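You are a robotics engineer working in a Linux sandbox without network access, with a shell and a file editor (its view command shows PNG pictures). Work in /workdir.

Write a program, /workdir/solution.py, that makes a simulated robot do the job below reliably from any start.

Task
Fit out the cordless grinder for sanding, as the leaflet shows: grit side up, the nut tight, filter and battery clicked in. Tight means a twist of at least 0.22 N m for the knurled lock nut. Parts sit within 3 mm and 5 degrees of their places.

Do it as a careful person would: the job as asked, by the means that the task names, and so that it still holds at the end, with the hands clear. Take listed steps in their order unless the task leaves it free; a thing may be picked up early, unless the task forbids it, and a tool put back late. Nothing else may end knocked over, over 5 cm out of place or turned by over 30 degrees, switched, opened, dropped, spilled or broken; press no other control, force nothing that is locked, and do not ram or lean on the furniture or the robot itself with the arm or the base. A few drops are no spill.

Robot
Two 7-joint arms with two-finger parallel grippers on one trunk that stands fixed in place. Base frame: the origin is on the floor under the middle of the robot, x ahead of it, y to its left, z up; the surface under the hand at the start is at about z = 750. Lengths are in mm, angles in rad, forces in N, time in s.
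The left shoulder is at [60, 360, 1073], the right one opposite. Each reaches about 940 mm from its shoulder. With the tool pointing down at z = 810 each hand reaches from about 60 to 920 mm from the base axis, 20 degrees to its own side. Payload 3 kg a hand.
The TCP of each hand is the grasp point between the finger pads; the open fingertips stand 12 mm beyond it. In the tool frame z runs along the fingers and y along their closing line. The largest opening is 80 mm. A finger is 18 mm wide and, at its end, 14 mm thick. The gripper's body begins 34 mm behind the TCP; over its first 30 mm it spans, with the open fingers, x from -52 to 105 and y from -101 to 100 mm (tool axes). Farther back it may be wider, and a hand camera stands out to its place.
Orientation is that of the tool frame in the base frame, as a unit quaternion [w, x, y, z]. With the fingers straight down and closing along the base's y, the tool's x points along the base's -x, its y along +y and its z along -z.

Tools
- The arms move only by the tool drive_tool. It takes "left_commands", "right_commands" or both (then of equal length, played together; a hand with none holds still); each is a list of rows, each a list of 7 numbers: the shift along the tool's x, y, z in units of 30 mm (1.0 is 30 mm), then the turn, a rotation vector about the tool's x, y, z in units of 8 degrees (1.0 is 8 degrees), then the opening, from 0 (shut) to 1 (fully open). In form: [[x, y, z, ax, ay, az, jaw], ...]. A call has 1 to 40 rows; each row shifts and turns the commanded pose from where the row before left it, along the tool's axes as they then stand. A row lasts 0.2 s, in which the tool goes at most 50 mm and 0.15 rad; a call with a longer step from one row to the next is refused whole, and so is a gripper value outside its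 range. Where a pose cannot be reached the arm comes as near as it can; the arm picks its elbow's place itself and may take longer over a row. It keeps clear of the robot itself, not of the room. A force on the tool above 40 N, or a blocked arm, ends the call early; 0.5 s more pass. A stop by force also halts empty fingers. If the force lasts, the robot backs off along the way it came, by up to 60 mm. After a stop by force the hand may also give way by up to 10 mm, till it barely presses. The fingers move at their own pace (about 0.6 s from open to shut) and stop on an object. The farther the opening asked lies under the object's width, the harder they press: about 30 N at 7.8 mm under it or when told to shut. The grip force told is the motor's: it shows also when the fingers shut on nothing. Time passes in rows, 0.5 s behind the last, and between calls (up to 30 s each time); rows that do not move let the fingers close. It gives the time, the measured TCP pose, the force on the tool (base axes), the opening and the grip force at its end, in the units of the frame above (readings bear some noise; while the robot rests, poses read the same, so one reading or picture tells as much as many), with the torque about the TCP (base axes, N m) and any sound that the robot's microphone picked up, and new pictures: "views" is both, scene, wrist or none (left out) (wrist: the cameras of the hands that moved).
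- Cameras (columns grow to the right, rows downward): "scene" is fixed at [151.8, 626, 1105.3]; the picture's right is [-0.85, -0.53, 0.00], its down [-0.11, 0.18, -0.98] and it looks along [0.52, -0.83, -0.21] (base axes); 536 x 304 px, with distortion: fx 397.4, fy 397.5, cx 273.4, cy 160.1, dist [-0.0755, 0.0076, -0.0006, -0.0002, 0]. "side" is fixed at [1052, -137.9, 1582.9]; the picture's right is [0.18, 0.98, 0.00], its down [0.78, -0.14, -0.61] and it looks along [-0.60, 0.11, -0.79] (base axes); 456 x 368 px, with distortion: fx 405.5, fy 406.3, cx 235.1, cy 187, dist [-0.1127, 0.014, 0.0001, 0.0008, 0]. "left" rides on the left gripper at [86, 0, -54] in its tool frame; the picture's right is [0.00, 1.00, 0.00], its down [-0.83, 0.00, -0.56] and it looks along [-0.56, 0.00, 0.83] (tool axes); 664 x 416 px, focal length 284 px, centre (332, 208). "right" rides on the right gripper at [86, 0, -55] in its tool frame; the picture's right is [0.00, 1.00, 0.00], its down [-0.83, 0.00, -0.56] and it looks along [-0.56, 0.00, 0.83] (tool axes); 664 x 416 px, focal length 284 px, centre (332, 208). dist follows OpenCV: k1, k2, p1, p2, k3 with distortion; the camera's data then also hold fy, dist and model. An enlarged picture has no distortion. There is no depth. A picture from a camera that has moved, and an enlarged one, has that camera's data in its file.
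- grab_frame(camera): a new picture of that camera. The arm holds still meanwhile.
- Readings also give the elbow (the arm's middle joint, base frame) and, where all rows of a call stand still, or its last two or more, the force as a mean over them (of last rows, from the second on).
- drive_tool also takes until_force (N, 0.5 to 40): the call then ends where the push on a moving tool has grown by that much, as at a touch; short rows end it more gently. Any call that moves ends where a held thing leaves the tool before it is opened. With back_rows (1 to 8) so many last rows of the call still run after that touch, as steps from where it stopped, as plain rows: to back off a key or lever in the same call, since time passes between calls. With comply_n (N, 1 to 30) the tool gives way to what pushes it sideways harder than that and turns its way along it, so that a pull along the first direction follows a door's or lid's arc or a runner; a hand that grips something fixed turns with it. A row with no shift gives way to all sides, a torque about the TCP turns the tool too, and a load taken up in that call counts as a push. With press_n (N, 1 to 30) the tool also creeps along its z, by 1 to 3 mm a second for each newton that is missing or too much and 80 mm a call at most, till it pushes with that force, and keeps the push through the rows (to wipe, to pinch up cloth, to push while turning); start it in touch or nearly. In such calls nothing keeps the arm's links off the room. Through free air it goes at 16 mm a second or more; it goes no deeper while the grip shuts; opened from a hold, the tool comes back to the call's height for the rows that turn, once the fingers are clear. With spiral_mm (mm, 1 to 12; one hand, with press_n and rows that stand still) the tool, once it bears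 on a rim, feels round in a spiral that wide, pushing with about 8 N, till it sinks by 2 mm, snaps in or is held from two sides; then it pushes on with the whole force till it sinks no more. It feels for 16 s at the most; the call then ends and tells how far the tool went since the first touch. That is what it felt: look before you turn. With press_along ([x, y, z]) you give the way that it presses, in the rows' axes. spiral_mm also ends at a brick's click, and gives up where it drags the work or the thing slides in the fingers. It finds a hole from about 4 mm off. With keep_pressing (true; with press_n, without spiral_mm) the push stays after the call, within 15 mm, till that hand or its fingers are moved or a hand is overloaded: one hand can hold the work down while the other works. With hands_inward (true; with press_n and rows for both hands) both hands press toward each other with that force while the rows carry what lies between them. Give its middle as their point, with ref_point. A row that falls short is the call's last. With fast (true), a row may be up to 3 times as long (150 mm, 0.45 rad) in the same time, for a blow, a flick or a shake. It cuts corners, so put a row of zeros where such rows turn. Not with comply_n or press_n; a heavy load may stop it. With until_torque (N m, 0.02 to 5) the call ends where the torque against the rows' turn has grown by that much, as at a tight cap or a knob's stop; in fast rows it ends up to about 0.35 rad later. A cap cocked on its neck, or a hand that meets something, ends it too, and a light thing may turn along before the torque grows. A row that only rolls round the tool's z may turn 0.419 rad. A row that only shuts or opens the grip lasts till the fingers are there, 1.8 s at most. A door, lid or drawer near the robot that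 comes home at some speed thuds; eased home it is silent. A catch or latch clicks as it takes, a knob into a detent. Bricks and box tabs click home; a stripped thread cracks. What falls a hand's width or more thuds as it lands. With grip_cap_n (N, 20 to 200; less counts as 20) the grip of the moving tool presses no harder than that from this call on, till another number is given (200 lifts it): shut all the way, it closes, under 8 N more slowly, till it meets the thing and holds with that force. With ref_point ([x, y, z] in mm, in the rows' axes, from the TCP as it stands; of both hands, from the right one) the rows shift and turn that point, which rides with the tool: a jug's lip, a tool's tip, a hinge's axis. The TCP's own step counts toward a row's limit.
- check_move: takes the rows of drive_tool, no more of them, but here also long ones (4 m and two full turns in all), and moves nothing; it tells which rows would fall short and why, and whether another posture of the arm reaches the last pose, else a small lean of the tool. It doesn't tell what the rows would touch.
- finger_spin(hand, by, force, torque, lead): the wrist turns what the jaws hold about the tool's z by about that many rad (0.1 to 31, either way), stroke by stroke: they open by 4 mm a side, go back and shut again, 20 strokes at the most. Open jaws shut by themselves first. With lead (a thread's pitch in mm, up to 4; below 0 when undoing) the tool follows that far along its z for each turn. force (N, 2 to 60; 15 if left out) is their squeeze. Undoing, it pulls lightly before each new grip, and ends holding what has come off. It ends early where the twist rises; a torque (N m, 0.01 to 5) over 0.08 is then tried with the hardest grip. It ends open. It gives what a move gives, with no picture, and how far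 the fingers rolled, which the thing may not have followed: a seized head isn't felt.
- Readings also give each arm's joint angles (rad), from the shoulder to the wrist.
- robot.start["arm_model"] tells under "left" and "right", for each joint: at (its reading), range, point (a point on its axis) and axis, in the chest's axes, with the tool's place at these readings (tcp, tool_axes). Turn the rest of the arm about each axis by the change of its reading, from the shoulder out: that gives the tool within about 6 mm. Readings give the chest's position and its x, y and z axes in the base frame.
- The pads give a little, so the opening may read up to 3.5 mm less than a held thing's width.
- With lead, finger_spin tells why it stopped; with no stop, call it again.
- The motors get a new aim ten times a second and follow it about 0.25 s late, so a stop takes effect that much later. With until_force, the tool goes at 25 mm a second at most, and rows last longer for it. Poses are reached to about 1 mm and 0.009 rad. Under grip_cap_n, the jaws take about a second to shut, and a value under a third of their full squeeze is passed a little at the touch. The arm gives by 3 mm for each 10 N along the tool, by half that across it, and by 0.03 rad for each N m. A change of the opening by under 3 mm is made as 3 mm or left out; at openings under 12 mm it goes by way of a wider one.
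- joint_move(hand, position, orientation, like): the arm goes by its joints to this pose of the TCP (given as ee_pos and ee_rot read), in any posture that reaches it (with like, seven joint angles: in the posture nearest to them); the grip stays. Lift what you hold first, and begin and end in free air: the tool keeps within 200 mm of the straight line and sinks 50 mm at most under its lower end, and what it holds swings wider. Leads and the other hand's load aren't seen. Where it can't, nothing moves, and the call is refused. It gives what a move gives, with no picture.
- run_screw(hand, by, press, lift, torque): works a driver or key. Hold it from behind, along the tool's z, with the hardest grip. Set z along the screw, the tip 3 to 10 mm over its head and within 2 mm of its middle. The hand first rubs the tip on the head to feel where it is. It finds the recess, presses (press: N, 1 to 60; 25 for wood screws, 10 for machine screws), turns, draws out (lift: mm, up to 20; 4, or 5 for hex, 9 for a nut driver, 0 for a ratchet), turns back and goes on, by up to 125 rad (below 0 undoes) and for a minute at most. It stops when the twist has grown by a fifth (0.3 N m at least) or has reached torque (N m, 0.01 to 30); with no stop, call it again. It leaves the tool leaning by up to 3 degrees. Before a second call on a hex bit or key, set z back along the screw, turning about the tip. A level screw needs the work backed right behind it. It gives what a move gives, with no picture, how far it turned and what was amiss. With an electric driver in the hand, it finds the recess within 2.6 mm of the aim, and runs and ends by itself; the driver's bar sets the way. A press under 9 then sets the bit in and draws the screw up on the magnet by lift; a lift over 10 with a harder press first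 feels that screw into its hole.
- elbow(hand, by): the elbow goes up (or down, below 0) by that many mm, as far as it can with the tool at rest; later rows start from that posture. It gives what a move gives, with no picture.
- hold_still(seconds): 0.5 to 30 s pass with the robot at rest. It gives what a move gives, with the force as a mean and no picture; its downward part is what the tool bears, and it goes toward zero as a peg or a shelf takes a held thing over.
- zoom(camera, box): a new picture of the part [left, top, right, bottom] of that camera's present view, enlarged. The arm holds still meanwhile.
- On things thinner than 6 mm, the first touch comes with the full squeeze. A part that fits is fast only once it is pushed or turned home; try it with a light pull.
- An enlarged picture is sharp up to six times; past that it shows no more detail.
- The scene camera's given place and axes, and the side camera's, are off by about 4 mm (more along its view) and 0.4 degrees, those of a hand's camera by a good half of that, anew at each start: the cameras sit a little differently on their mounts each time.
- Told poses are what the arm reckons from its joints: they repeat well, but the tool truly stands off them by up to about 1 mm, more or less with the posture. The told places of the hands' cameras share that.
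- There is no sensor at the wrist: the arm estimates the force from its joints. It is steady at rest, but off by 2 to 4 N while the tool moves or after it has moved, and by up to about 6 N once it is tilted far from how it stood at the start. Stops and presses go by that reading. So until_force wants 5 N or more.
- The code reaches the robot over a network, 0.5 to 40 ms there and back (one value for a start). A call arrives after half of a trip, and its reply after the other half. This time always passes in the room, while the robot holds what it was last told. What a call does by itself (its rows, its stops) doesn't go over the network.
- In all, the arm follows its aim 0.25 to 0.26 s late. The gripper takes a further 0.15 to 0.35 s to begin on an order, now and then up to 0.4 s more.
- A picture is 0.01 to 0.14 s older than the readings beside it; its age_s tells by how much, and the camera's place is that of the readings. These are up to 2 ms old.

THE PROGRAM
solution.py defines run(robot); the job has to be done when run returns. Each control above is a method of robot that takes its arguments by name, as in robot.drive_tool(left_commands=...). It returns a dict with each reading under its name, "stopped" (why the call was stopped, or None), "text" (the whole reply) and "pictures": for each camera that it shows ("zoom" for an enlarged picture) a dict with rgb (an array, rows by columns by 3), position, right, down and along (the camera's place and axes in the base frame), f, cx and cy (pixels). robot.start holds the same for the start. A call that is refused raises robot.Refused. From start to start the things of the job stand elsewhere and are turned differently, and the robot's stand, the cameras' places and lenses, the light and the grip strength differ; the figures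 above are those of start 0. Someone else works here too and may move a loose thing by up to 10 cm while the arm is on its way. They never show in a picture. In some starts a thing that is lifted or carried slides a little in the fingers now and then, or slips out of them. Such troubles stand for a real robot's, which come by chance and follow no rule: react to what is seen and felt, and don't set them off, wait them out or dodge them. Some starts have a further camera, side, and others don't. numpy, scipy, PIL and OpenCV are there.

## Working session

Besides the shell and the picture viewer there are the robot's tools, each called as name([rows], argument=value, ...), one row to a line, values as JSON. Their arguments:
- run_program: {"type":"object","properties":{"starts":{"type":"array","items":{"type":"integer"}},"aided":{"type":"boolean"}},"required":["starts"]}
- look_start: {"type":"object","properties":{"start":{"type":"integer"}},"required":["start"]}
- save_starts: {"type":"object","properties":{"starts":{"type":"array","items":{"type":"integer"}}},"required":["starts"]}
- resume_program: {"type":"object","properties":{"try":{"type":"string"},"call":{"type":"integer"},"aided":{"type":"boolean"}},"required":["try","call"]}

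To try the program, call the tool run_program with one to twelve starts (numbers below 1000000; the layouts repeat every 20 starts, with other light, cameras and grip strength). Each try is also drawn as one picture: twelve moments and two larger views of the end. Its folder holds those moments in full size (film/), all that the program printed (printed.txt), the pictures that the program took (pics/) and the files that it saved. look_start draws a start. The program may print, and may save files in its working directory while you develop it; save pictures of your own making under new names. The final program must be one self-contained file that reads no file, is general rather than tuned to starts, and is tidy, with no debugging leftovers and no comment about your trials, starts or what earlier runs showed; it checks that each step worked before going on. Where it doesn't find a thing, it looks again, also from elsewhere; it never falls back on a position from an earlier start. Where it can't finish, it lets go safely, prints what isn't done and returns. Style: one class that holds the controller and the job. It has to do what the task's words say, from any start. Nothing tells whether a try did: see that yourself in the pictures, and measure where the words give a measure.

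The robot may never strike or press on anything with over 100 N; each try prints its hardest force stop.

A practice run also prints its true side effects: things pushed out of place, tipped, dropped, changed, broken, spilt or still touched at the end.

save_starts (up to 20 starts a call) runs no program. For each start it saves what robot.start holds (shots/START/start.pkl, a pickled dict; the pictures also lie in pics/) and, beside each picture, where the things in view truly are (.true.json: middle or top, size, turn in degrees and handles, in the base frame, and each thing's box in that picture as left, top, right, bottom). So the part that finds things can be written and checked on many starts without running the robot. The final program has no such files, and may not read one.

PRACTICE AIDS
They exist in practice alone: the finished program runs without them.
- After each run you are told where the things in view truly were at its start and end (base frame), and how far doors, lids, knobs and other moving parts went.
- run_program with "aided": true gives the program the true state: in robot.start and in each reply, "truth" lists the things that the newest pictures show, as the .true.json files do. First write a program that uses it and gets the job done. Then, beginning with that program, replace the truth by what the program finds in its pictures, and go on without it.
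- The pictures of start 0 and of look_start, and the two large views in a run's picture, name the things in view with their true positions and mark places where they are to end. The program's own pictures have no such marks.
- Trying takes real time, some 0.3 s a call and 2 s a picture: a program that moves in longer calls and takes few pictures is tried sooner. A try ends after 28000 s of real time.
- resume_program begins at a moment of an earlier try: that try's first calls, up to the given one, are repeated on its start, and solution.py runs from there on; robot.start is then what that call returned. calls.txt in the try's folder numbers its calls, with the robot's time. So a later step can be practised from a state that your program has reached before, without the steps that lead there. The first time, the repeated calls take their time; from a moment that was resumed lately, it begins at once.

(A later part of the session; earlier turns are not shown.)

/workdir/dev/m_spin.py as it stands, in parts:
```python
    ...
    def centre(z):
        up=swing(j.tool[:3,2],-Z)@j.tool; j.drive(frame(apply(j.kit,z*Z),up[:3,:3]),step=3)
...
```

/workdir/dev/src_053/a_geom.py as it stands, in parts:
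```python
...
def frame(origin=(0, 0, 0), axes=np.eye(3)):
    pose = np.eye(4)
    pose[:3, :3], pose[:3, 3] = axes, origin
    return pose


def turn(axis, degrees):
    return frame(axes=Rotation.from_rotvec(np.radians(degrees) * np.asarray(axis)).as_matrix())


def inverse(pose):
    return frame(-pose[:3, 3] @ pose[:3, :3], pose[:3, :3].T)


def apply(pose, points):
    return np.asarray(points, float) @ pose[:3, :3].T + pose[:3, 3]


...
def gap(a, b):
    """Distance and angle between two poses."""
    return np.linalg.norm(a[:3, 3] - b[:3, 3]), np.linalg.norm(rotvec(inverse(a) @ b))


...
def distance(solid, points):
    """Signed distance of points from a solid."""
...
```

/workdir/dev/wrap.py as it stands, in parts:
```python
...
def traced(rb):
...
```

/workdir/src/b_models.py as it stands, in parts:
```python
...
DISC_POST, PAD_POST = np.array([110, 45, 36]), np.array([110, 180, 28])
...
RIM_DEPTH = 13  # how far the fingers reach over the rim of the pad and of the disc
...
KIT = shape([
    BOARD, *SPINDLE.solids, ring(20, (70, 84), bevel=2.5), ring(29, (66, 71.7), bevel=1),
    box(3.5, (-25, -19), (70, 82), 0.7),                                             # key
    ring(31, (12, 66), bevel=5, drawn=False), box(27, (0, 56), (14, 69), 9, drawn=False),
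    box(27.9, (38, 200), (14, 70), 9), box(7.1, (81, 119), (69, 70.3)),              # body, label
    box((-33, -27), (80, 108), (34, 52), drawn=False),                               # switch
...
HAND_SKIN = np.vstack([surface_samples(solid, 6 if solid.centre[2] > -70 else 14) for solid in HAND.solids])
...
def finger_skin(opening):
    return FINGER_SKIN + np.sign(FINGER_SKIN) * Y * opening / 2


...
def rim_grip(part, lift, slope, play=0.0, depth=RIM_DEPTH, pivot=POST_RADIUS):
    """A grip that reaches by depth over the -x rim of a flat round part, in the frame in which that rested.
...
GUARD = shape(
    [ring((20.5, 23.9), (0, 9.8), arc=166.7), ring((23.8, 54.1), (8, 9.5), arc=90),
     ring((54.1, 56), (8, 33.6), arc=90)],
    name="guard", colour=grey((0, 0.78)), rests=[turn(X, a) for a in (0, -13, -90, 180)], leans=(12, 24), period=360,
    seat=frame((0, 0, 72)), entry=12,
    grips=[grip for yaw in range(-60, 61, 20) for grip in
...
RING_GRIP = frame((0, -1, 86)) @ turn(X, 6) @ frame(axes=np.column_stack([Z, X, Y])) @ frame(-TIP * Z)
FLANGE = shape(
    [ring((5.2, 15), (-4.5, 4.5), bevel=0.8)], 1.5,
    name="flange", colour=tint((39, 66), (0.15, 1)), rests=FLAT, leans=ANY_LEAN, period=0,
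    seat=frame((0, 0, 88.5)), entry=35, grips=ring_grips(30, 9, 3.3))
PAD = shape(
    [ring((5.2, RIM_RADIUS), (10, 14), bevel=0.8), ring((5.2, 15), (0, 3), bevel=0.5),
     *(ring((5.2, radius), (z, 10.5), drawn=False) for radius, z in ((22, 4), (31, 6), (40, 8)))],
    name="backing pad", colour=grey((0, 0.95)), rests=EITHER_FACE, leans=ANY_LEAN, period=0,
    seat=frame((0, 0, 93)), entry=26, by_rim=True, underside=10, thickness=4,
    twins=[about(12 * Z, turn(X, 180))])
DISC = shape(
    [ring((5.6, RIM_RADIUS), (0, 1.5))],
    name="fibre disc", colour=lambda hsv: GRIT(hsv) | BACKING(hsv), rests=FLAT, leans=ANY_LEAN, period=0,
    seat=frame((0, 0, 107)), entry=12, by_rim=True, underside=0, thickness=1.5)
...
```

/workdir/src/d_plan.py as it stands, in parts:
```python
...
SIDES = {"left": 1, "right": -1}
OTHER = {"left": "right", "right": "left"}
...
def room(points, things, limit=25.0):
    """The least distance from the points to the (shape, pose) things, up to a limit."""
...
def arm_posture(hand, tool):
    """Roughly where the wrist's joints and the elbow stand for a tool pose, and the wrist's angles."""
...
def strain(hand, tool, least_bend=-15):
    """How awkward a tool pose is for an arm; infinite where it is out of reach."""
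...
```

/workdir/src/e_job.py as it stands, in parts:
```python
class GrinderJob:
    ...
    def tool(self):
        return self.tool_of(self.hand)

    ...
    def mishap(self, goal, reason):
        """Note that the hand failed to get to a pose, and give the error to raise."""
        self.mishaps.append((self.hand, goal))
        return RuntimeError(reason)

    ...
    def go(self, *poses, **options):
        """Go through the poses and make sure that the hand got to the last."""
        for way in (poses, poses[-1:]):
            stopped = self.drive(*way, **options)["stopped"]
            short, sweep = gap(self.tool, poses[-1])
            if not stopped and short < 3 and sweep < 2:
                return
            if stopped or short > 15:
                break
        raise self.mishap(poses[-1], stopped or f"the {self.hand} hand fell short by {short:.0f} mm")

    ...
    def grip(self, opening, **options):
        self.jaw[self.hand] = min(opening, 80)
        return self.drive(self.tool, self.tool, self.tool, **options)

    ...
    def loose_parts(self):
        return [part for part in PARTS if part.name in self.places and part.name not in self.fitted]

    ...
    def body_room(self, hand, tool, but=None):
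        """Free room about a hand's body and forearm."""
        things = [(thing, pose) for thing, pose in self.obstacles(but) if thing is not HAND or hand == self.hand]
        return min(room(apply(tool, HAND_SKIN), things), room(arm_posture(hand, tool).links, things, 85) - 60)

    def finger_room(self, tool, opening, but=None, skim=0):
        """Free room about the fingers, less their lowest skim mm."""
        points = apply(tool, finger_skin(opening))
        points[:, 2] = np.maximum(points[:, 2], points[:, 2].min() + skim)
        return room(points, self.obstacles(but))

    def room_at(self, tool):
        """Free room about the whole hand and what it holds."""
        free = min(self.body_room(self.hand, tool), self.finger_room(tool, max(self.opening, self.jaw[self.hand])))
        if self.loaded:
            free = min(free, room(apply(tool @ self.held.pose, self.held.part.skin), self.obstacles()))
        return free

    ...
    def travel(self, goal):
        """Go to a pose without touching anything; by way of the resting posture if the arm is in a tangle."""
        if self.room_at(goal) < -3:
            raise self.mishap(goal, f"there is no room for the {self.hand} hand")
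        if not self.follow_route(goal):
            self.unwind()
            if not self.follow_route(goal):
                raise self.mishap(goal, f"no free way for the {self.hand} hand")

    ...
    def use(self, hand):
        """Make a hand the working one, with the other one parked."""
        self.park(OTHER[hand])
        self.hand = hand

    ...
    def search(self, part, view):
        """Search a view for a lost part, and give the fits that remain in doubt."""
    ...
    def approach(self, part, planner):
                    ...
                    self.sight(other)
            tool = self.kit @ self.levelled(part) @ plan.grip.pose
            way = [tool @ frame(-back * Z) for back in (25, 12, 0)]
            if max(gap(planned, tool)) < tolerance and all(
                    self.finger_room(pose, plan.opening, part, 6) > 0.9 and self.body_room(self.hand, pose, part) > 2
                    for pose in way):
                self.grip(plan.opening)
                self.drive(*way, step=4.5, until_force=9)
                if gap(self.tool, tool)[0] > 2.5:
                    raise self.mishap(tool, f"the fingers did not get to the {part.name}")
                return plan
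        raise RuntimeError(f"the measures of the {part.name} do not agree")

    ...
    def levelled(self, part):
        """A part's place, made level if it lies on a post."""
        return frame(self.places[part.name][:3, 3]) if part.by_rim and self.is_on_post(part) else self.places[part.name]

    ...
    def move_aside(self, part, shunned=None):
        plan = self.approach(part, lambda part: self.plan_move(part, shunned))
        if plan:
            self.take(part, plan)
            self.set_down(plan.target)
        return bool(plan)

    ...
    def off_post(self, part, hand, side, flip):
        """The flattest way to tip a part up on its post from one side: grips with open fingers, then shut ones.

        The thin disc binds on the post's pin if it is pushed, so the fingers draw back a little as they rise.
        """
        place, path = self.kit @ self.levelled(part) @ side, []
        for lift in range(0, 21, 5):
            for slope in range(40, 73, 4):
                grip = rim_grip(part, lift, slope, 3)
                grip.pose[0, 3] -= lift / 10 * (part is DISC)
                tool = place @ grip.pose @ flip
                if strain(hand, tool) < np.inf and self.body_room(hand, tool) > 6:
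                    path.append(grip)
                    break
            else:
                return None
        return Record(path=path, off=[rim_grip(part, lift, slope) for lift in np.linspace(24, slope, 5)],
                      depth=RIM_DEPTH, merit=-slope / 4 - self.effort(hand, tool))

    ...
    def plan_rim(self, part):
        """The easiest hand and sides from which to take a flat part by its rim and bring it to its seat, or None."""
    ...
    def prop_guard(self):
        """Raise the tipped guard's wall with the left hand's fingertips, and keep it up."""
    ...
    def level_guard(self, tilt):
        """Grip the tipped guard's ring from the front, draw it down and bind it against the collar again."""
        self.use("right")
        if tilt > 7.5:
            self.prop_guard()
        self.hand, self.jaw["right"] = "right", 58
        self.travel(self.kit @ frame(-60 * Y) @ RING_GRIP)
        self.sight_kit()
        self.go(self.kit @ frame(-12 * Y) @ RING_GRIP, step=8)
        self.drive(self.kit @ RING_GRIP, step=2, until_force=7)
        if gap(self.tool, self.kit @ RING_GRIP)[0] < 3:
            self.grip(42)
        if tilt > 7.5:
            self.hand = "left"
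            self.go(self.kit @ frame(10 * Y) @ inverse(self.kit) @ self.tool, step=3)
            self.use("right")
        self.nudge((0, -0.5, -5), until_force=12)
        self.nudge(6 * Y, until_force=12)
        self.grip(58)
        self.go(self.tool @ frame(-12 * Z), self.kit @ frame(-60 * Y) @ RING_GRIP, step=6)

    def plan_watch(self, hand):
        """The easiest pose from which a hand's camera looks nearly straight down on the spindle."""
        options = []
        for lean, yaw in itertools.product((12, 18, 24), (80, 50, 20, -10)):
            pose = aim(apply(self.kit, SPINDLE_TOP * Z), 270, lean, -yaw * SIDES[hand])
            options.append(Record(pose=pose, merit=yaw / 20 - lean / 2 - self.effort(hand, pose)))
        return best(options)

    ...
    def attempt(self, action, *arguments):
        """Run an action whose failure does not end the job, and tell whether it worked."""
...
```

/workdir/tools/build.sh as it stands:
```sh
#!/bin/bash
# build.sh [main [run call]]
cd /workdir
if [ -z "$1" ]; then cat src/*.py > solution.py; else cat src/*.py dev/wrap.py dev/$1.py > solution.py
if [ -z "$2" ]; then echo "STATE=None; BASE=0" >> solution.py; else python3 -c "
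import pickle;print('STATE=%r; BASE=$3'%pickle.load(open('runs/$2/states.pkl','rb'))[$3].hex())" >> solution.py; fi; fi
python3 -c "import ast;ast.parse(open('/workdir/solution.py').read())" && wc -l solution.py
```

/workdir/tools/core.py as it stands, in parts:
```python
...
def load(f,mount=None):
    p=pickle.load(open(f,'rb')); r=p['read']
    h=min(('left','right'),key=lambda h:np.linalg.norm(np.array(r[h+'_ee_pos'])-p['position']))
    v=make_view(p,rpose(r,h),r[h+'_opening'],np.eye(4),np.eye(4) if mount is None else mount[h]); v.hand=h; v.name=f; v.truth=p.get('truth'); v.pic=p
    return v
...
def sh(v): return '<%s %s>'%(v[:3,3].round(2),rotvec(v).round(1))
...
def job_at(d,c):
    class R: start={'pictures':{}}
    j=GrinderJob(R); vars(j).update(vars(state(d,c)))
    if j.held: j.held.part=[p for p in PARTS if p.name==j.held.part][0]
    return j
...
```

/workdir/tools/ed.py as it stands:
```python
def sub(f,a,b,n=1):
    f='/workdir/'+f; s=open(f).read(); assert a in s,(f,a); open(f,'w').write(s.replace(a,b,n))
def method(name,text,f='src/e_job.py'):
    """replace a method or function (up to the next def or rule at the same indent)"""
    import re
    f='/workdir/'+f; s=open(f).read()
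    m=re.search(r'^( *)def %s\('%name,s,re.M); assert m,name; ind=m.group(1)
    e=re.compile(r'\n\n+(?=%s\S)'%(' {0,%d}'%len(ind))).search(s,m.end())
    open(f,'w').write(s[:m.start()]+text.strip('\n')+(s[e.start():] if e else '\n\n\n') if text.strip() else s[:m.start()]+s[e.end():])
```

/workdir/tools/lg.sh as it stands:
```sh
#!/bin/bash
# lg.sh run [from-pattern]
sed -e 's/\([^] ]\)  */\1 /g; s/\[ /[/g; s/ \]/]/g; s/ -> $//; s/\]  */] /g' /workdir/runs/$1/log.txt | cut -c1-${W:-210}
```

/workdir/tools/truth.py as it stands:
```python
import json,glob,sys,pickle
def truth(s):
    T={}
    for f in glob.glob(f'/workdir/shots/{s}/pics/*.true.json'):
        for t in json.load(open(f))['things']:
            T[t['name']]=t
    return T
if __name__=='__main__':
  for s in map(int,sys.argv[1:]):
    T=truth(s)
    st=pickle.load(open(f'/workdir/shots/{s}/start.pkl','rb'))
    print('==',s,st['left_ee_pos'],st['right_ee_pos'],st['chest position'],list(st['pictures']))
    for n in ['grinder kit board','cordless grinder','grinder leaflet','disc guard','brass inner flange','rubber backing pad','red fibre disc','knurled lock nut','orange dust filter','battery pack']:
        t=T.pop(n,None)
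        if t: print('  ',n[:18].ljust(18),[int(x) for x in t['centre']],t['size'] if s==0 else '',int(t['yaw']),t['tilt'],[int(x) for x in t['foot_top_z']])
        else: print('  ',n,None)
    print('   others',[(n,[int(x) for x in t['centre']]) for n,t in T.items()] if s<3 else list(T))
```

```bash
cd /workdir && W=200 tools/lg.sh 063_start306 | grep "filter" | sed -n '1,40p' | cut -c1-150; cat > /tmp/u.py <<'E'
exec(open('/workdir/tools/core.py').read())
j=job_at('/workdir/runs/063_start309',156)
j.places[DISC.name]=frame((110.6,45,35.2))
p=j.plan_rim(DISC); tool=j.kit@j.levelled(DISC)@p.grip.pose
for b in (45,25,12,0):
    pose=tool@frame(-b*Z); print(p.hand,p.opening,b,j.finger_room(pose,p.opening,DISC,6),j.body_room(p.hand,pose,DISC))
for c in (322,323,324,326):
    j=job_at('/workdir/runs/063_start306',c)
    print(c,j.hand,sh(inverse(j.kit)@j.tool),j.reading['right_joint angles'],j.reading['right_elbow'],j.reading['right_force'],j.reading['right_torque'],j.room_at(j.tool),{k:sh(v) for k,v in j.places.items() if k=='filter'},arm_posture('right',j.tool).links.round(0).tolist())
E
python3 /tmp/u.py
```

```text
[14] search filter view -> None (42s)
[28] search filter view -> <[105.1 -105.2 0.5] [-0.1 -0. 0.1]> (15s)
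[28] examine filter <[105.6 -105.3 -0.3] [0.1 -0.2 0.5]> -> {part=filter place=<[105.1 -105.2 0.5] [-0.1 -0. 0.1]> merit=0.98} (7s)
[236] screw_on lock nut !! the filter is no longer where it was
[236] fetch lock nut !! the filter is no longer where it was
[236] make_room lock nut !! the filter is no longer where it was
[236] blocks filter lock nut -> True
[236] move_aside filter [70.98 -44.92 6.27] !! the filter is no longer where it was
[236] approach filter !! the filter is no longer where it was
[236] plan_move filter [70.98 -44.92 6.27] -> {hand=right grip={pose=<[-0. -0. 50.] [-127.3 127.3 0.]> width=8 cost=0.00 fits=True} opening=22 target=
[241] sight filter -> False <[105.1 -105.2 0.5] [-0.1 -0. 0.1]> m0.07 n246
[242] lose filter
[242] search filter view -> None (38s)
[242] examine filter <[61.8 -133.8 -0.3] [0.1 0.1 -0.1]> -> {part=filter place=<[48.3 -162. 45.6] [-123.8 104.7 26.3]> merit=0.49} (5s)
[243] examine filter <[75.3 -164.6 30.9] [-71.4 68.8 71.7]> -> {part=filter place=<[79.8 -150.1 31.7] [-125.2 -7.3 120.7]> merit=0.58}
[244] examine filter <[61.8 -133.8 -0.3] [0.1 0.1 -0.1]> -> {part=filter place=<[79.9 -147. 31.2] [-1.6 -90.6 -2.4]> merit=0.49} (5s)
[245] examine filter <[75.3 -164.6 30.9] [-71.4 68.8 71.7]> -> {part=filter place=<[79.7 -150. 31.4] [5.6 -92.2 -6.4]> merit=0.28}
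[250] search filter view -> <[37. -150.5 -0.8] [-0. 0.1 -0.2]> (8s)
[250] examine filter <[36.5 -149.9 0.5] [-0. -0.1 -0.3]> -> {part=filter place=<[37. -150.5 -0.8] [-0. 0.1 -0.2]> merit=0.95}
[279] sight filter -> True <[37.3 -150.7 -0.2] [-0.2 0.2 -0.3]> m0.98 n158
[324] install filter -> (55s)
[324] is_fitted filter -> False
[324] click_in filter !! the right hand fell short by 17 mm
[324] fetch filter !! the right hand fell short by 17 mm
[324] approach filter !! the right hand fell short by 17 mm
[324] plan_fitting filter -> {hand=right grip={pose=<[-0. -0. 50.] [-127.3 127.3 0.]> width=8 cost=0.00 fits=True} opening=22 target=<[0. 150. 38.2] [
[326] find filter
[329] sight filter -> True <[32.2 -153.1 -0.4] [-0.1 -0.5 -3.3]> m0.96 n180
[330] is_fitted filter -> False
[330] click_in filter -> (49s)
[330] fetch filter -> <[0. 150. 38.2] [0. 0. 0.]> (8s)
[330] approach filter -> {hand=right grip={pose=<[-0. -0. 50.] [-127.3 127.3 0.]> width=8 cost=0.00 fits=True} opening=22 target=<[0. 150. 38.2] [0. 0
[330] plan_fitting filter -> {hand=right grip={pose=<[-0. -0. 50.] [-127.3 127.3 0.]> width=8 cost=0.00 fits=True} opening=22 target=<[0. 150. 38.2] [
[333] sight filter -> True <[32.1 -152.9 -0.4] [0.3 -0.2 -3.5]> m0.97 n246
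[336] take filter {hand=right grip={pose=<[-0. -0. 50.] [-127.3 127.3 0.]> width=8 cost=0.00 fits=True} opening=22 target=<[0. 150. 38.2] [0. 0. 0.]>}
[339] lower filter <[0. 150. 38.2] [0. 0. 0.]> 12 -> (21s)
[358] inspect filter -> <[0.5 150.6 37.8] [0.3 -0.3 -0.3]>
[359] is_fitted filter -> True
left 42.919224087702716 45 25.0 25.0
left 42.919224087702716 25 25.0 25.0
left 42.919224087702716 12 12.486526764696327 16.09162631848355
left 42.919224087702716 0 0.49943612514422675 6.004766933761604
322 right <[ -1.78  -0.06 233.29] [   0.4 -160.8   -0. ]> [0.574, 0.344, -0.321, 1.765, 0.192, 1.382, 0.182] [226.1, -284.0, 1344.0] [-0.8, 0.6, -2.6] [-0.09, -0.05, 0.12] 25.0 {'filter': '<[  37.35 -150.69   -0.2 ] [-0.2  0.2 -0.3]>'} [[671.0, -181.0, 1197.0], [683.0, -181.0, 1230.0], [591.0, -204.0, 1224.0], [575.0, -142.0, 1230.0], [484.0, -236.0, 1261.0], [358.0, -273.0, 1304.0], [233.0, -309.0, 1346.0]]
323 right <[  3.99 -70.81  92.78] [-65.1 -67.1 -72.2]> [-0.04, 0.806, -0.178, 1.899, 1.503, 1.829, 0.407] [344.2, -386.0, 1232.9] [4.1, 1.9, 22.4] [-1.65, -0.49, 0.24] -0.9716889190833626 {'filter': '<[  37.35 -150.69   -0.2 ] [-0.2  0.2 -0.3]>'} [[610.0, -458.0, 844.0], [610.0, -493.0, 842.0], [559.0, -464.0, 916.0], [612.0, -466.0, 954.0], [492.0, -450.0, 1013.0], [415.0, -434.0, 1125.0], [337.0, -418.0, 1237.0]]
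324 right <[  1.89 -70.72  91.17] [-65.6 -67.  -71.6]> [-0.04, 0.806, -0.18, 1.904, 1.501, 1.824, 0.412] [342.9, -385.8, 1232.9] [6.7, 5.3, 34.8] [-2.39, -0.66, 0.64] -0.42048518158196657 {'filter': '<[  37.35 -150.69   -0.2 ] [-0.2  0.2 -0.3]>'} [[607.0, -458.0, 844.0], [608.0, -493.0, 842.0], [557.0, -463.0, 916.0], [611.0, -466.0, 953.0], [491.0, -450.0, 1013.0], [414.0, -433.0, 1125.0], [336.0, -417.0, 1238.0]]
326 right <[ -2.71 -77.22 104.97] [-64.8 -62.5 -72.2]> [-0.073, 0.787, -0.162, 1.934, 1.513, 1.866, 0.443] [340.2, -394.1, 1238.1] [-2.2, -0.6, 0.8] [-0.17, 0.16, -0.41] 5.786411679676576 {'filter': '<[  37.35 -150.69   -0.2 ] [-0.2  0.2 -0.3]>'} [[599.0, -463.0, 846.0], [598.0, -498.0, 841.0], [549.0, -472.0, 918.0], [602.0, -477.0, 954.0], [484.0, -457.0, 1015.0], [408.0, -440.0, 1129.0], [333.0, -422.0, 1242.0]]
```

```bash
cd /workdir && for d in runs/063_* runs/050_*; do echo $(basename $d) $(W=200 tools/lg.sh $(basename $d) | grep -m1 "sight_kit ->" | sed 's/.*kit <//; s/\] .*//') $(W=200 tools/lg.sh $(basename $d) | grep "plan_rim fibre" | sed 's/.*-> {//; s/<\[0. 0. 107.*//; s/\] \[.*\]>/]/'); done; cat > /tmp/u.py <<'E'
exec(open('/workdir/tools/core.py').read())
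j=job_at('/workdir/runs/063_start309',156)
j.places[DISC.name]=frame((110.6,45,35.2))
face=np.eye(4)
for hand,roll in itertools.product(SIDES,(0,180)):
  for yaw in range(-175,180,10):
    side=turn(Z,yaw); flip=turn(Z,roll)
    p=j.off_post(DISC,hand,side,flip)
    if p:
        g=p.path[0]; pose=j.kit@j.levelled(DISC)@side@g.pose@flip
        pts=apply(pose,finger_skin(g.width+6)); loc=apply(inverse(j.kit),pts)
        near=min((distance(s,loc).min(),s.centre.tolist()) for s in KIT.solids)
        print(hand,roll,yaw,[round(g.width) for g in p.path],round(p.merit,1),round(j.plan_watch(OTHER[hand]).merit,1),'f %.1f b %.1f'%(j.finger_room(pose,g.width+6,DISC,6),j.body_room(hand,pose,DISC)),near)
E
python3 /tmp/u.py
```

```text
063_start300 [605.9 -180.3 767.2 left <[-7.5 28.2 7.6] d13 w44 r0 left <[-7.5 28.2 7.6] d13 w44 r0 left <[-8.5 31.9 7.5] d13 w37 r0
063_start301 [604. -181.4 768.7 left <[-8.5 31.9 7.5] d13 w37 r0
063_start302 [604.2 -30.4 768.2 left <[8.5 31.9 7.5] d13 w37 r180 left <[8.5 31.9 7.5] d13 w37 r180
063_start303 [654.4 20.2 768.7 left <[2.1 23.6 7.8] d13 w55 r180
063_start304 [607.1 -180.1 768.7 left <[-8.5 31.9 7.5] d13 w37 r0 left <[-8.5 31.9 7.5] d13 w37 r0 left <[-7.5 28.2 7.6] d13 w44 r0 left <[-8.5 31.9 7.5] d13 w37 r0
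063_start305 [656.6 -79.6 767.5 left <[-8.5 31.9 7.5] d13 w37 r0 left <[-7.5 28.2 7.6] d13 w44 r0 left <[-8.5 31.9 7.5] d13 w37 r0
063_start306 [604.1 -180.3 767.6 left <[-8.5 31.9 7.5] d13 w37 r0
063_start307 [606.6 -180.7 767.9 left <[-8.5 31.9 7.5] d13 w37 r0
063_start308 [605.8 -31.3 768.5 left <[-8.5 31.9 7.5] d13 w37 r180
063_start309 [604. -81.1 767.4 left <[8.5 31.9 7.5] d13 w37 r180 left <[7.5 28.2 7.6] d13 w44 r180 left <[8.5 31.9 7.5] d13 w37 r180 left <[8.5 31.9 7.5] d13 w37 r180 left <[8.5 31.9 7.5] d13 w37 r180
063_start310 [652.2 -129.7 768. left <[-8.5 31.9 7.5] d13 w37 r0 left <[-7.5 28.2 7.6] d13 w44 r0 left <[-8.5 31.9 7.5] d13 w37 r0
063_start318 [654.9 20. 767.5 left <[2.1 23.6 7.8] d13 w55 r180
050_start100 [604.7 -180. 767.2 left <[-8.5 31.9 7.5] d13 w37 r0
050_start102 [604.6 -30.3 767.5 left <[8.5 31.9 7.5] d13 w37 r180 left <[8.5 31.9 7.5] d13 w37 r180 left <[8.5 31.9 7.5] d13 w37 r180
050_start103 [656.2 19.8 768. left <[-2.1 23.6 7.8] d13 w55 r180
050_start104 [605.7 -180.8 768.7 left <[-7.5 28.2 7.6] d13 w44 r0 left <[-8.5 31.9 7.5] d13 w37 r0
050_start105 [656. -80.7 769.6 left <[-8.5 31.9 7.5] d13 w37 r0
050_start106 [607.4 -180.9 769.3 left <[-8.5 31.9 7.5] d13 w37 r0
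050_start107 [606. -180.8 768.2 left <[-8.5 31.9 7.5] d13 w37 r0
050_start109 [607.5 -80.4 768.9 left <[8.5 31.9 7.5] d13 w37 r180 left <[8.5 31.9 7.5] d13 w37 r180
050_start110 [655.2 -129.5 767.4 left <[-8.5 31.9 7.5] d13 w37 r0
050_start118 [655. 19.6 769.3 left <[-8.5 31.9 7.5] d13 w37 r180 left <[2.1 23.6 7.8] d13 w55 r180 left <[12.5 46.6 3.3] d13 w7 r180
left 0 -85 [55, 35, 29, 22, 17] -16.9 -2.2 f 4.1 b 10.1 (np.float64(4.075509048581177), [110.0, 45.0, 39.5])
left 0 -75 [44, 30, 22, 17, 15] -15.7 -2.2 f -1.9 b 11.6 (np.float64(-1.89615203041501), [110.0, 45.0, 39.5])
left 180 -115 [55, 42, 29, 25, 19] -17.7 -2.2 f 3.8 b 9.9 (np.float64(3.8126877409435336), [110.0, 45.0, 39.5])
left 180 -105 [37, 30, 22, 17, 15] -14.1 -2.2 f 0.5 b 6.0 (np.float64(0.49943612514422675), [110.0, 45.0, 39.5])
left 180 -95 [55, 35, 29, 22, 17] -15.0 -2.2 f 4.0 b 10.1 (np.float64(3.9861325689053744), [110.0, 45.0, 39.5])
right 0 -85 [55, 35, 29, 22, 17] -20.8 -7.1 f 4.1 b 10.1 (np.float64(4.075509048581177), [110.0, 45.0, 39.5])
right 0 -75 [44, 30, 22, 17, 15] -18.2 -7.1 f -1.9 b 11.6 (np.float64(-1.89615203041501), [110.0, 45.0, 39.5])
right 180 -95 [55, 35, 29, 28, 24] -22.4 -7.1 f 4.0 b 10.1 (np.float64(3.9861325689053744), [110.0, 45.0, 39.5])
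```

```bash
cd /workdir && W=200 tools/lg.sh 063_start300 | grep -A44 "install flange" | tail -12; cat > /tmp/u.py <<'E'
exec(open('/workdir/tools/core.py').read())
j=job_at('/workdir/runs/063_start300',78)
for pose in (j.tool,j.mishaps[-1][1]):
    loc=apply(inverse(j.kit)@pose,finger_skin(44)); b=apply(inverse(j.kit)@pose,HAND_SKIN)
    print(sh(inverse(j.kit)@pose),pose[:3,2],j.finger_room(pose,44,FLANGE),j.finger_room(pose,44,FLANGE,6),j.finger_room(pose,44),j.body_room(j.hand,pose),loc[:,2].min(),b[b[:,2].argmin()],HAND_SKIN[b[:,2].argmin()])
j=job_at('/workdir/runs/063_start306',322); del j.places['filter']
print([j.body_room("right", j.kit @ frame(-back * Y) @ RING_GRIP, GUARD) for back in (0, 30, 60)])
st,log=pickle.load(open('/workdir/runs/063_start300/rec.pkl','rb'))
print(log[77][2]['text'])
E
python3 /tmp/u.py
```

```text
[88] approach flange -> {hand=right grip={pose=<[0.1 -0. 10.] [-177.1 23.3 11.6]> width=30 cost=0.75 fits=False} opening=44 target=<[-92. 160. 4.5] [-0. -0. -150.]>} (8s)
[88] plan_move flange None -> {hand=right grip={pose=<[0.1 -0. 10.] [-177.1 23.3 11.6]> width=30 cost=0.75 fits=False} opening=44 target=<[-92. 160. 4.5] [-0. -0. -150.]>}
[88] travel <[423.2 -20.4 799.3] [-156.5 21.6 -74.3]> -> 2 calls room 25 j [0.5 0.4 0.3 2.4 -2. 0.8 -0.2]
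[90] sight_kit -> moved [-1. 0.24 0.32] kit <[604.9 -179.6 768.] [0.1 0. 0.1]> s0.82 n200
[91] sight flange -> True <[-138.3 158. -3.4] [-3.3 -57.3 -1.9]> m0.97 n128
[93] * right [-182.1 159.2 30.9] F [3.4 1. -1.1] o 44.1 
[94] * right {'until_force': 9} [-148. 158.4 3.] F [0.7 -0.1 0.3] o 44.1 stopped in row 11 (right hand): TOUCH
[94] take flange {hand=right grip={pose=<[0.1 -0. 10.] [-177.1 23.3 11.6]> width=30 cost=0.75 fits=False} opening=44 target=<[-92. 160. 4.5] [-0. -0. -150.]>}
[95] * right [-148. 158.4 2.9] F [0.5 0. 0.1] o 28.5 
[96] * right {'until_force': 15} [-148. 158.2 28.1] F [0.6 3.4 -1.4] o 28.5 
[96] sight_held -> in hand <[1.5 -0.4 11.6] [177.7 -23.3 -10.8]> at <[-138.1 157.8 21.9] [-2.9 -56.7 -1.8]> m0.98
[97] set_down <[-92. 160. 4.5] [-0. -0. -150.]> -> (14s)
<[-149.65  158.93    5.9 ] [157.4  15.   59.6]> [ 0.67 -0.12 -0.74] 0.6983863902939902 6.696101738559946 0.6983863902939902 14.702005845757526 -17.301613609706067 [-197.27  254.26   -3.3 ] [-18.89 -98.89 -36.11]
<[-147.98  159.34    3.68] [157.4  15.3  59.5]> [ 0.67 -0.11 -0.74] -1.548466741572497 4.449247984481985 -1.548466741572497 12.435352401077694 -19.548466741572476 [-195.93  254.5    -5.56] [-18.89 -98.89 -36.11]
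[np.float64(3.6718444470302325), np.float64(17.15991862541263), np.float64(18.657567037678007)]
clock: 133.0
left_ee_pos: [399.9, 390.3, 1149.0]
left_ee_rot: [0.0, 0.0, 1.0, 0.0]
left_force: [1.6, 1.0, 0.1]
left_torque: [-0.11, 0.14, 0.05]
left_opening: 17.9
left_grasp_force: 0.0
left_joint angles: [0.133, -0.709, -0.175, 2.508, -0.115, 1.335, 0.026]
left_elbow: [-81.0, 392.9, 1366.0]
right_ee_pos: [456.0, -21.2, 773.4]
right_ee_rot: [0.096, 0.927, 0.089, 0.351]
right_force: [0.7, 0.2, 1.1]
right_torque: [-0.14, 0.25, 0.06]
right_opening: 44.1
right_grasp_force: 0.0
right_joint angles: [0.134, 0.628, 0.665, 2.307, -1.908, 0.916, -0.979]
right_elbow: [288.9, -277.8, 1291.0]
right joints allow a turn about the tool's z of: [3.142, -2.618]
chest position: [-0.1, -0.0, 1073.1]
chest axes: [[1.0, 0.0, 0.0], [0.0, 1.0, 0.0], [0.0, 0.0, 1.0]]
stopped in row 11 (right hand): the force on the tool changed by as much as was asked; the commanded pose now lies on the row's line, as far along as the tool got
```

```bash
cd /workdir && cat > /tmp/e.py <<'E'
exec(open('/workdir/tools/ed.py').read())
f='src/e_job.py'
sub(f,'''                if gap(self.tool, tool)[0] > 2.5:''','''                if gap(self.tool, tool)[0] > 3.5:''')
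sub(f,'''                grip = rim_grip(part, lift, slope, 3)
                grip.pose[0, 3] -= lift / 10 * (part is DISC)
                tool = place @ grip.pose @ flip
                if strain(hand, tool) < np.inf and self.body_room(hand, tool) > 6:''','''                grip = rim_grip(part, lift, slope, 3, RIM_DEPTH if lift else RIM_DEPTH - 1)
                grip.pose[0, 3] -= lift / 10 * (part is DISC)
                tool = place @ grip.pose @ flip
                if (strain(hand, tool) < np.inf and self.body_room(hand, tool) > 6
                        and (lift or self.finger_room(tool, grip.width + 6, part) > 1)):''')
sub(f,'''            if stopped or short > 15:
                break''','''            if stopped or short > 15 or np.linalg.norm(self.reading[self.hand + "_force"]) > 15:
                break''')
sub(f,'''        if self.room_at(goal) < -3:''','''        if self.room_at(goal) < -3 or self.body_room(self.hand, goal) < 0:''')
sub(f,'''        self.use("right")
        if tilt > 7.5:
            self.prop_guard()''','''        way = np.vstack([apply(frame(-back * Y) @ RING_GRIP, HAND_SKIN) for back in (0, 30, 60)])
        for part in self.loose_parts():
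            if room(way, [(part, self.places[part.name])]) < 3 and not self.move_aside(part, -100 * Y):
                raise RuntimeError(f"the {part.name} lies in the way to the guard")
        self.use("right")
        if tilt > 7.5:
            self.prop_guard()''')
E
python3 /tmp/e.py; cat > /tmp/u.py <<'E'
exec(open('/workdir/tools/core.py').read())
import re
for s in (300,302,303,305,309,310):
  d='/workdir/runs/063_start%d'%s
  for part in (PAD,DISC):
    c=int(re.search(r'\[(\d+)\] +plan_rim '+part.name,open(d+'/log.txt').read()).group(1))
    j=job_at(d,c); z0=(PAD_POST if part is PAD else DISC_POST); out=[]
    for dz in (-1,0,1):
        j.places[part.name]=frame(z0+dz*Z); p=j.plan_rim(part); tool=j.kit@j.levelled(part)@p.grip.pose
        out.append('%s r%d %s %s f%.1f'%(p.hand,p.roll,p.grip.pose[:2,3].round(),[round(g.width) for g in p.path],j.finger_room(tool,p.opening,part,6)))
    print(s,part.name,' | '.join(out))
E
python3 /tmp/u.py
```

```text
300 backing pad left r180 [-17.  36.] [27, 22, 17, 15, 12] f17.4 | left r180 [-17.  36.] [27, 22, 17, 15, 12] f18.1 | left r180 [-17.  37.] [24, 22, 17, 14, 12] f21.2
300 fibre disc left r0 [-9. 33.] [35, 30, 22, 17, 15] f2.4 | left r0 [-9. 33.] [35, 30, 22, 17, 15] f2.7 | left r0 [-9. 33.] [35, 30, 22, 17, 15] f3.2
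302 backing pad left r180 [-17.  36.] [27, 22, 17, 15, 12] f17.4 | left r180 [-17.  36.] [27, 22, 17, 15, 12] f18.1 | left r180 [-17.  37.] [24, 22, 17, 14, 12] f21.2
302 fibre disc left r180 [ 9. 33.] [35, 30, 22, 17, 15] f2.4 | left r180 [ 9. 33.] [35, 30, 22, 17, 15] f2.7 | left r180 [ 9. 33.] [35, 30, 22, 17, 15] f3.2
303 backing pad left r180 [-17.  36.] [27, 22, 17, 15, 12] f17.4 | left r180 [-17.  36.] [27, 22, 17, 15, 12] f18.1 | left r180 [-17.  37.] [24, 22, 17, 14, 12] f21.2
303 fibre disc left r180 [-2. 25.] [51, 35, 29, 22, 17] f1.5 | left r180 [-2. 25.] [51, 35, 29, 22, 17] f1.5 | left r180 [-2. 25.] [51, 35, 29, 22, 17] f1.5
305 backing pad left r180 [-17.  36.] [27, 22, 17, 15, 12] f17.4 | left r180 [-17.  36.] [27, 22, 17, 15, 12] f18.1 | left r180 [-17.  37.] [24, 22, 17, 14, 12] f21.2
305 fibre disc left r0 [-9. 33.] [35, 30, 22, 17, 15] f2.4 | left r0 [-9. 33.] [35, 30, 22, 17, 15] f2.7 | left r0 [-9. 33.] [35, 30, 22, 17, 15] f3.2
309 backing pad left r180 [-17.  36.] [27, 22, 17, 15, 12] f17.4 | left r180 [-17.  36.] [27, 22, 17, 15, 12] f18.1 | left r180 [-17.  37.] [24, 22, 17, 14, 12] f21.2
309 fibre disc left r180 [ 9. 33.] [35, 30, 22, 17, 15] f2.4 | left r180 [ 9. 33.] [35, 30, 22, 17, 15] f2.7 | left r180 [ 9. 33.] [35, 30, 22, 17, 15] f3.2
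310 backing pad left r180 [-22.  31.] [30, 24, 19, 15, 12] f14.8 | left r180 [-22.  31.] [30, 24, 17, 15, 12] f15.7 | left r180 [-22.  31.] [30, 22, 17, 14, 12] f16.6
310 fibre disc left r0 [-9. 33.] [35, 30, 22, 17, 15] f2.4 | left r0 [-9. 33.] [35, 30, 22, 17, 15] f2.7 | left r0 [-9. 33.] [35, 30, 22, 17, 15] f3.2
```

```bash
cd /workdir && cat > /tmp/e.py <<'E'
exec(open('/workdir/tools/ed.py').read())
f='src/e_job.py'
sub(f,'''            for slope in range(40, 73, 4):
                grip = rim_grip(part, lift, slope, 3, RIM_DEPTH if lift else RIM_DEPTH - 1)''','''            depths = [RIM_DEPTH] if lift else [RIM_DEPTH, RIM_DEPTH - 1]
            for slope, depth in itertools.product(range(40, 73, 4), depths):
                grip = rim_grip(part, lift, slope, 3, depth)''')
sub(f,'''grip.width + 6, part) > 1)):''','''grip.width + 6, part) > 2)):''')
E
python3 /tmp/e.py; python3 /tmp/u.py;  tools/build.sh m_all
```

```text
300 backing pad left r180 [-16.  35.] [28, 22, 17, 15, 12] f16.4 | left r180 [-16.  35.] [28, 22, 17, 15, 12] f17.2 | left r180 [-17.  36.] [25, 22, 17, 14, 12] f20.3
300 fibre disc left r0 [-9. 33.] [35, 30, 22, 17, 15] f2.4 | left r0 [-9. 33.] [35, 30, 22, 17, 15] f2.7 | left r0 [-9. 32.] [37, 30, 22, 17, 15] f2.2
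302 backing pad left r180 [-16.  35.] [28, 22, 17, 15, 12] f16.4 | left r180 [-16.  35.] [28, 22, 17, 15, 12] f17.2 | left r180 [-17.  36.] [25, 22, 17, 14, 12] f20.3
302 fibre disc left r180 [ 9. 33.] [35, 30, 22, 17, 15] f2.4 | left r180 [ 9. 33.] [35, 30, 22, 17, 15] f2.7 | left r180 [ 9. 32.] [37, 30, 22, 17, 15] f2.2
303 backing pad left r180 [-16.  35.] [28, 22, 17, 15, 12] f16.4 | left r180 [-16.  35.] [28, 22, 17, 15, 12] f17.2 | left r180 [-17.  36.] [25, 22, 17, 14, 12] f20.3
303 fibre disc left r180 [ 2. 24.] [55, 35, 29, 22, 17] f3.9 | left r180 [ 2. 24.] [55, 35, 29, 22, 17] f4.5 | left r180 [ 2. 24.] [55, 35, 29, 22, 17] f4.8
305 backing pad left r180 [-16.  35.] [28, 22, 17, 15, 12] f16.4 | left r180 [-16.  35.] [28, 22, 17, 15, 12] f17.2 | left r180 [-17.  36.] [25, 22, 17, 14, 12] f20.3
305 fibre disc left r0 [-9. 33.] [35, 30, 22, 17, 15] f2.4 | left r0 [-9. 33.] [35, 30, 22, 17, 15] f2.7 | left r0 [-9. 32.] [37, 30, 22, 17, 15] f2.2
309 backing pad left r180 [-16.  35.] [28, 22, 17, 15, 12] f16.4 | left r180 [-16.  35.] [28, 22, 17, 15, 12] f17.2 | left r180 [-17.  36.] [25, 22, 17, 14, 12] f20.3
309 fibre disc left r180 [ 9. 33.] [35, 30, 22, 17, 15] f2.4 | left r180 [ 9. 33.] [35, 30, 22, 17, 15] f2.7 | left r180 [ 9. 32.] [37, 30, 22, 17, 15] f2.2
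310 backing pad left r180 [-21.  30.] [32, 24, 19, 15, 12] f14.0 | left r180 [-21.  30.] [32, 24, 17, 15, 12] f14.8 | left r180 [-21.  30.] [32, 22, 17, 14, 12] f15.5
310 fibre disc left r0 [-9. 33.] [35, 30, 22, 17, 15] f2.4 | left r0 [-9. 33.] [35, 30, 22, 17, 15] f2.7 | left r0 [-9. 32.] [37, 30, 22, 17, 15] f2.2
2023 solution.py
```

```bash
cd /workdir && cat > /tmp/e.py <<'E'
exec(open('/workdir/tools/ed.py').read())
f='src/e_job.py'
sub(f,'''        raise RuntimeError(f"the measures of the {part.name} do not agree")''','''        raise self.mishap(tool, f"the measures of the {part.name} do not agree")''')
E
python3 /tmp/e.py; cat > dev/m_level.py <<'E'
def main(rb):
    j=traced(rb); j.attempt(j.keep_guard_level)
E
tools/build.sh m_level 063_start306 319
```

```text
2023 solution.py
```

resume_program(try="063_start306", call=319)

```text
start 306: the program ran to its end; ended at 661 s after 43 calls; force stops 0; side effects: none; picture: runs/064_start306/film.png
truly, at the start (base frame, mm): disc guard middle [692.0, 247.0, 771.0], turned -5.0 degrees; brass inner flange middle [537.0, 38.0, 772.0], turned -94.0 degrees; rubber backing pad middle [715.0, 0.0, 803.0], turned -90.0 degrees; red fibre disc middle [715.0, -135.0, 805.0], turned -90.0 degrees; knurled lock nut middle [676.0, -225.0, 774.0], turned 58.0 degrees; orange dust filter middle [710.0, -285.0, 793.0], turned -90.0 degrees; battery pack middle [600.0, 278.0, 778.0], turned 93.0 degrees; glue spreader middle [575.0, 555.0, 1021.0], turned -65.0 degrees; used sanding disc middle [535.0, 405.0, 851.0], turned -90.0 degrees; grinder pad middle [535.0, 405.0, 844.0], turned to 0.0 degrees (shut 0.0, open 360.0); cut-off glue bottle middle [575.0, 555.0, 885.0], turned -90.0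 degrees; angle grinder middle [656.0, 405.0, 786.0], turned -180.0 degrees; grinder switch middle [633.0, 439.0, 780.0], slid to 0.0 (shut 0.0, open 11.0); cordless grinder middle [604.0, -71.0, 833.0], turned -90.0 degrees; flat file middle [605.0, 325.0, 752.0], turned 3.0 degrees; grinder leaflet middle [866.0, -85.0, 901.0], turned -90.0 degrees
truly, at the end (base frame, mm): disc guard middle [605.0, -162.0, 857.0], turned -90.0 degrees; brass inner flange middle [606.0, -180.0, 856.0], turned -99.0 degrees; rubber backing pad middle [604.0, -179.0, 868.0], turned -1.0 degrees; red fibre disc middle [605.0, -180.0, 876.0], turned 15.0 degrees; knurled lock nut middle [605.0, -180.0, 882.0], turned 24.0 degrees; orange dust filter middle [513.0, -20.0, 793.0], turned -90.0 degrees; battery pack middle [600.0, 278.0, 778.0], turned 93.0 degrees; cordless grinder middle [604.0, -71.0, 832.0], turned -90.0 degrees; glue spreader middle [575.0, 555.0, 1021.0], turned -65.0 degrees; grinder kit board middle [720.0, -85.0, 785.0], turned -90.0 degrees; grinder leaflet middle [866.0, -86.0, 901.0], turned -90.0 degrees; used sanding disc middle [535.0, 405.0, 851.0], turned -90.0 degrees; grinder pad middle [535.0, 405.0, 844.0], turned to 0.0 degrees (shut 0.0, open 360.0); laminate chip middle [720.0, -400.0, 751.0], turned 50.0 degrees; cut-off glue bottle middle [575.0, 555.0, 885.0], turned -90.0 degrees; laminate chip middle [390.0, -365.0, 751.0], turned -30.0 degrees
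truly, parts that move: grinder pad turns from 0 (shut) to 360 (open) degrees: 0 at the start, 0 to 0 on the way, 0 at the end; grinder switch slides from 0 (shut) to 11 (open) mm: 0 at the start, 0 to 0 on the way, 0 at the end
```

```bash
cd /workdir && W=150 tools/lg.sh 064_start306 | grep -v "sight_kit" | head -60; tools/build.sh m_all
```

```text
[319] keep_guard_level -> (61s)
[319] look_at [0. 0. 72.] 250 -> view
[319] travel <[603.1 -180.5 1001.3] [-0. -161. -0.]> -> 1 calls room 25 j [0.6 0.3 -0.3 1.8 0.2 1.4 0.2]
[321] inspect guard -> <[0.3 1.2 74.] [-5.6 0. -0.3]>
[322] level_guard 5.62 -> (54s)
[322] move_aside filter [-0. -100. -0.] -> True (24s)
[322] approach filter -> {hand=right grip={pose=<[-0. -0. 50.] [-127.3 127.3 0.]> width=8 cost=0.00 fits=True} opening=22 target=<[-92. 160. -0.1] [0.
[322] plan_move filter [-0. -100. -0.] -> {hand=right grip={pose=<[-0. -0. 50.] [-127.3 127.3 0.]> width=8 cost=0.00 fits=True} opening=22 target=<[-9
[322] travel <[642. -330.9 862.7] [126.7 -127.4 0.]> -> 2 calls room 25 j [0.2 0.4 -0.2 2.1 0.1 0.6 -1.6]
[324] * right [37.7 -151. 94.] F [0.8 -0.9 0.] o 79.6 
[325] sight filter -> True <[37.2 -150.1 -0.2] [0.3 -0.2 -0.2]> m0.97 n246
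[327] * right [37.3 -150.9 94.3] F [1.2 0. -0.7] o 22.3 
[328] * right {'until_force': 9} [36.9 -150.3 49.9] F [0.4 -2. -0.4] o 22.3 
[328] take filter {hand=right grip={pose=<[-0. -0. 50.] [-127.3 127.3 0.]> width=8 cost=0.00 fits=True} opening=22 target=<[-92. 160. -0.1] [0. 0. 0.]
[329] * right [36.9 -150.3 49.9] F [0.3 -2. -0.3] o 7.2 
[330] * right {'until_force': 15} [36.9 -150.6 75.2] F [-0.5 1. -1.3] o 7.0 
[330] sight_held -> in hand <[-0. -0.1 49.6] [127.6 -126.9 0.]> at <[37. -150.3 25.6] [0.3 -0. -0.7]> m0.93
[331] set_down <[-92. 160. -0.1] [0. 0. 0.]> -> (14s)
[331] travel <[513.5 -20.1 857.1] [-127.4 127. -0.1]> -> 4 calls room 16 j [0.6 0.4 0. 2.2 -0. 0.6 -0.9] (7s)
[335] sight_held -> in hand <[-0. -0.3 55.2] [127.2 -127.3 0.1]> at <[-92. 159.7 34.2] [0. -0. 0.3]> m0.96
[336] line_up <[-92. 160. -0.1] [0. 0. 0.]> 8
[337] * right {'until_force': 15} [-92.5 159.7 63.5] F [1.7 -0.7 -0.3] o 7.0 
[337] sight_held -> in hand <[-0.1 -0.2 55.] [-127. 127.4 -0.]> at <[-92.3 159.8 8.5] [0.1 -0.1 0.5]> m0.96
[340] * right {'until_force': 7} [-91.4 160.4 55.] F [1.1 -1.3 1.7] o 7.0 
[340] release
[340] back_off
[341] * right [-92. 159.7 53.6] F [1.3 -0.9 -1.] o 21.1 
[342] travel <[605.1 -253.3 853.2] [-65. -64.9 -72.1]> -> 4 calls room 19 j [-0.1 0.8 -0.2 1.9 1.5 1.8 0.4] (5s)
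[344] * right [-91.8 159.4 218.6] F [1.8 -1.6 -2.3] o 58.1 
[349] * right {'until_force': 7} [0.1 -12.2 85.] F [0. -1.2 0.4] o 58.1 
[350] * right [-0.5 -12.3 84.9] F [-0.4 -1.7 0.6] o 46.6 
[351] * right {'until_force': 12} [-0.7 -13. 81.5] F [-0.7 -1. 2.2] o 46.6 
[352] * right {'until_force': 12} [-0.1 -11.5 81.1] F [-2.5 -9.8 5.] o 46.8 
[353] * right [-0. -11.5 81.1] F [-1.9 -0.7 0.4] o 57.8 
[355] look_at [0. 0. 72.] 250 -> view (4s)
[355] travel <[603.2 -180.3 1002.] [-0. -161. -0.]> -> 4 calls room 25 j [0.5 0.3 -0.2 1.8 0.1 1.4 0.2]
[360] * right [-2.6 0.9 233.4] F [-0.1 -0.1 -0.8] o 79.7 
[361] inspect guard -> <[0.3 1.5 72.] [-0.3 0.2 -0.3]>
[362] real 61 s, in calls 58
2023 solution.py
```

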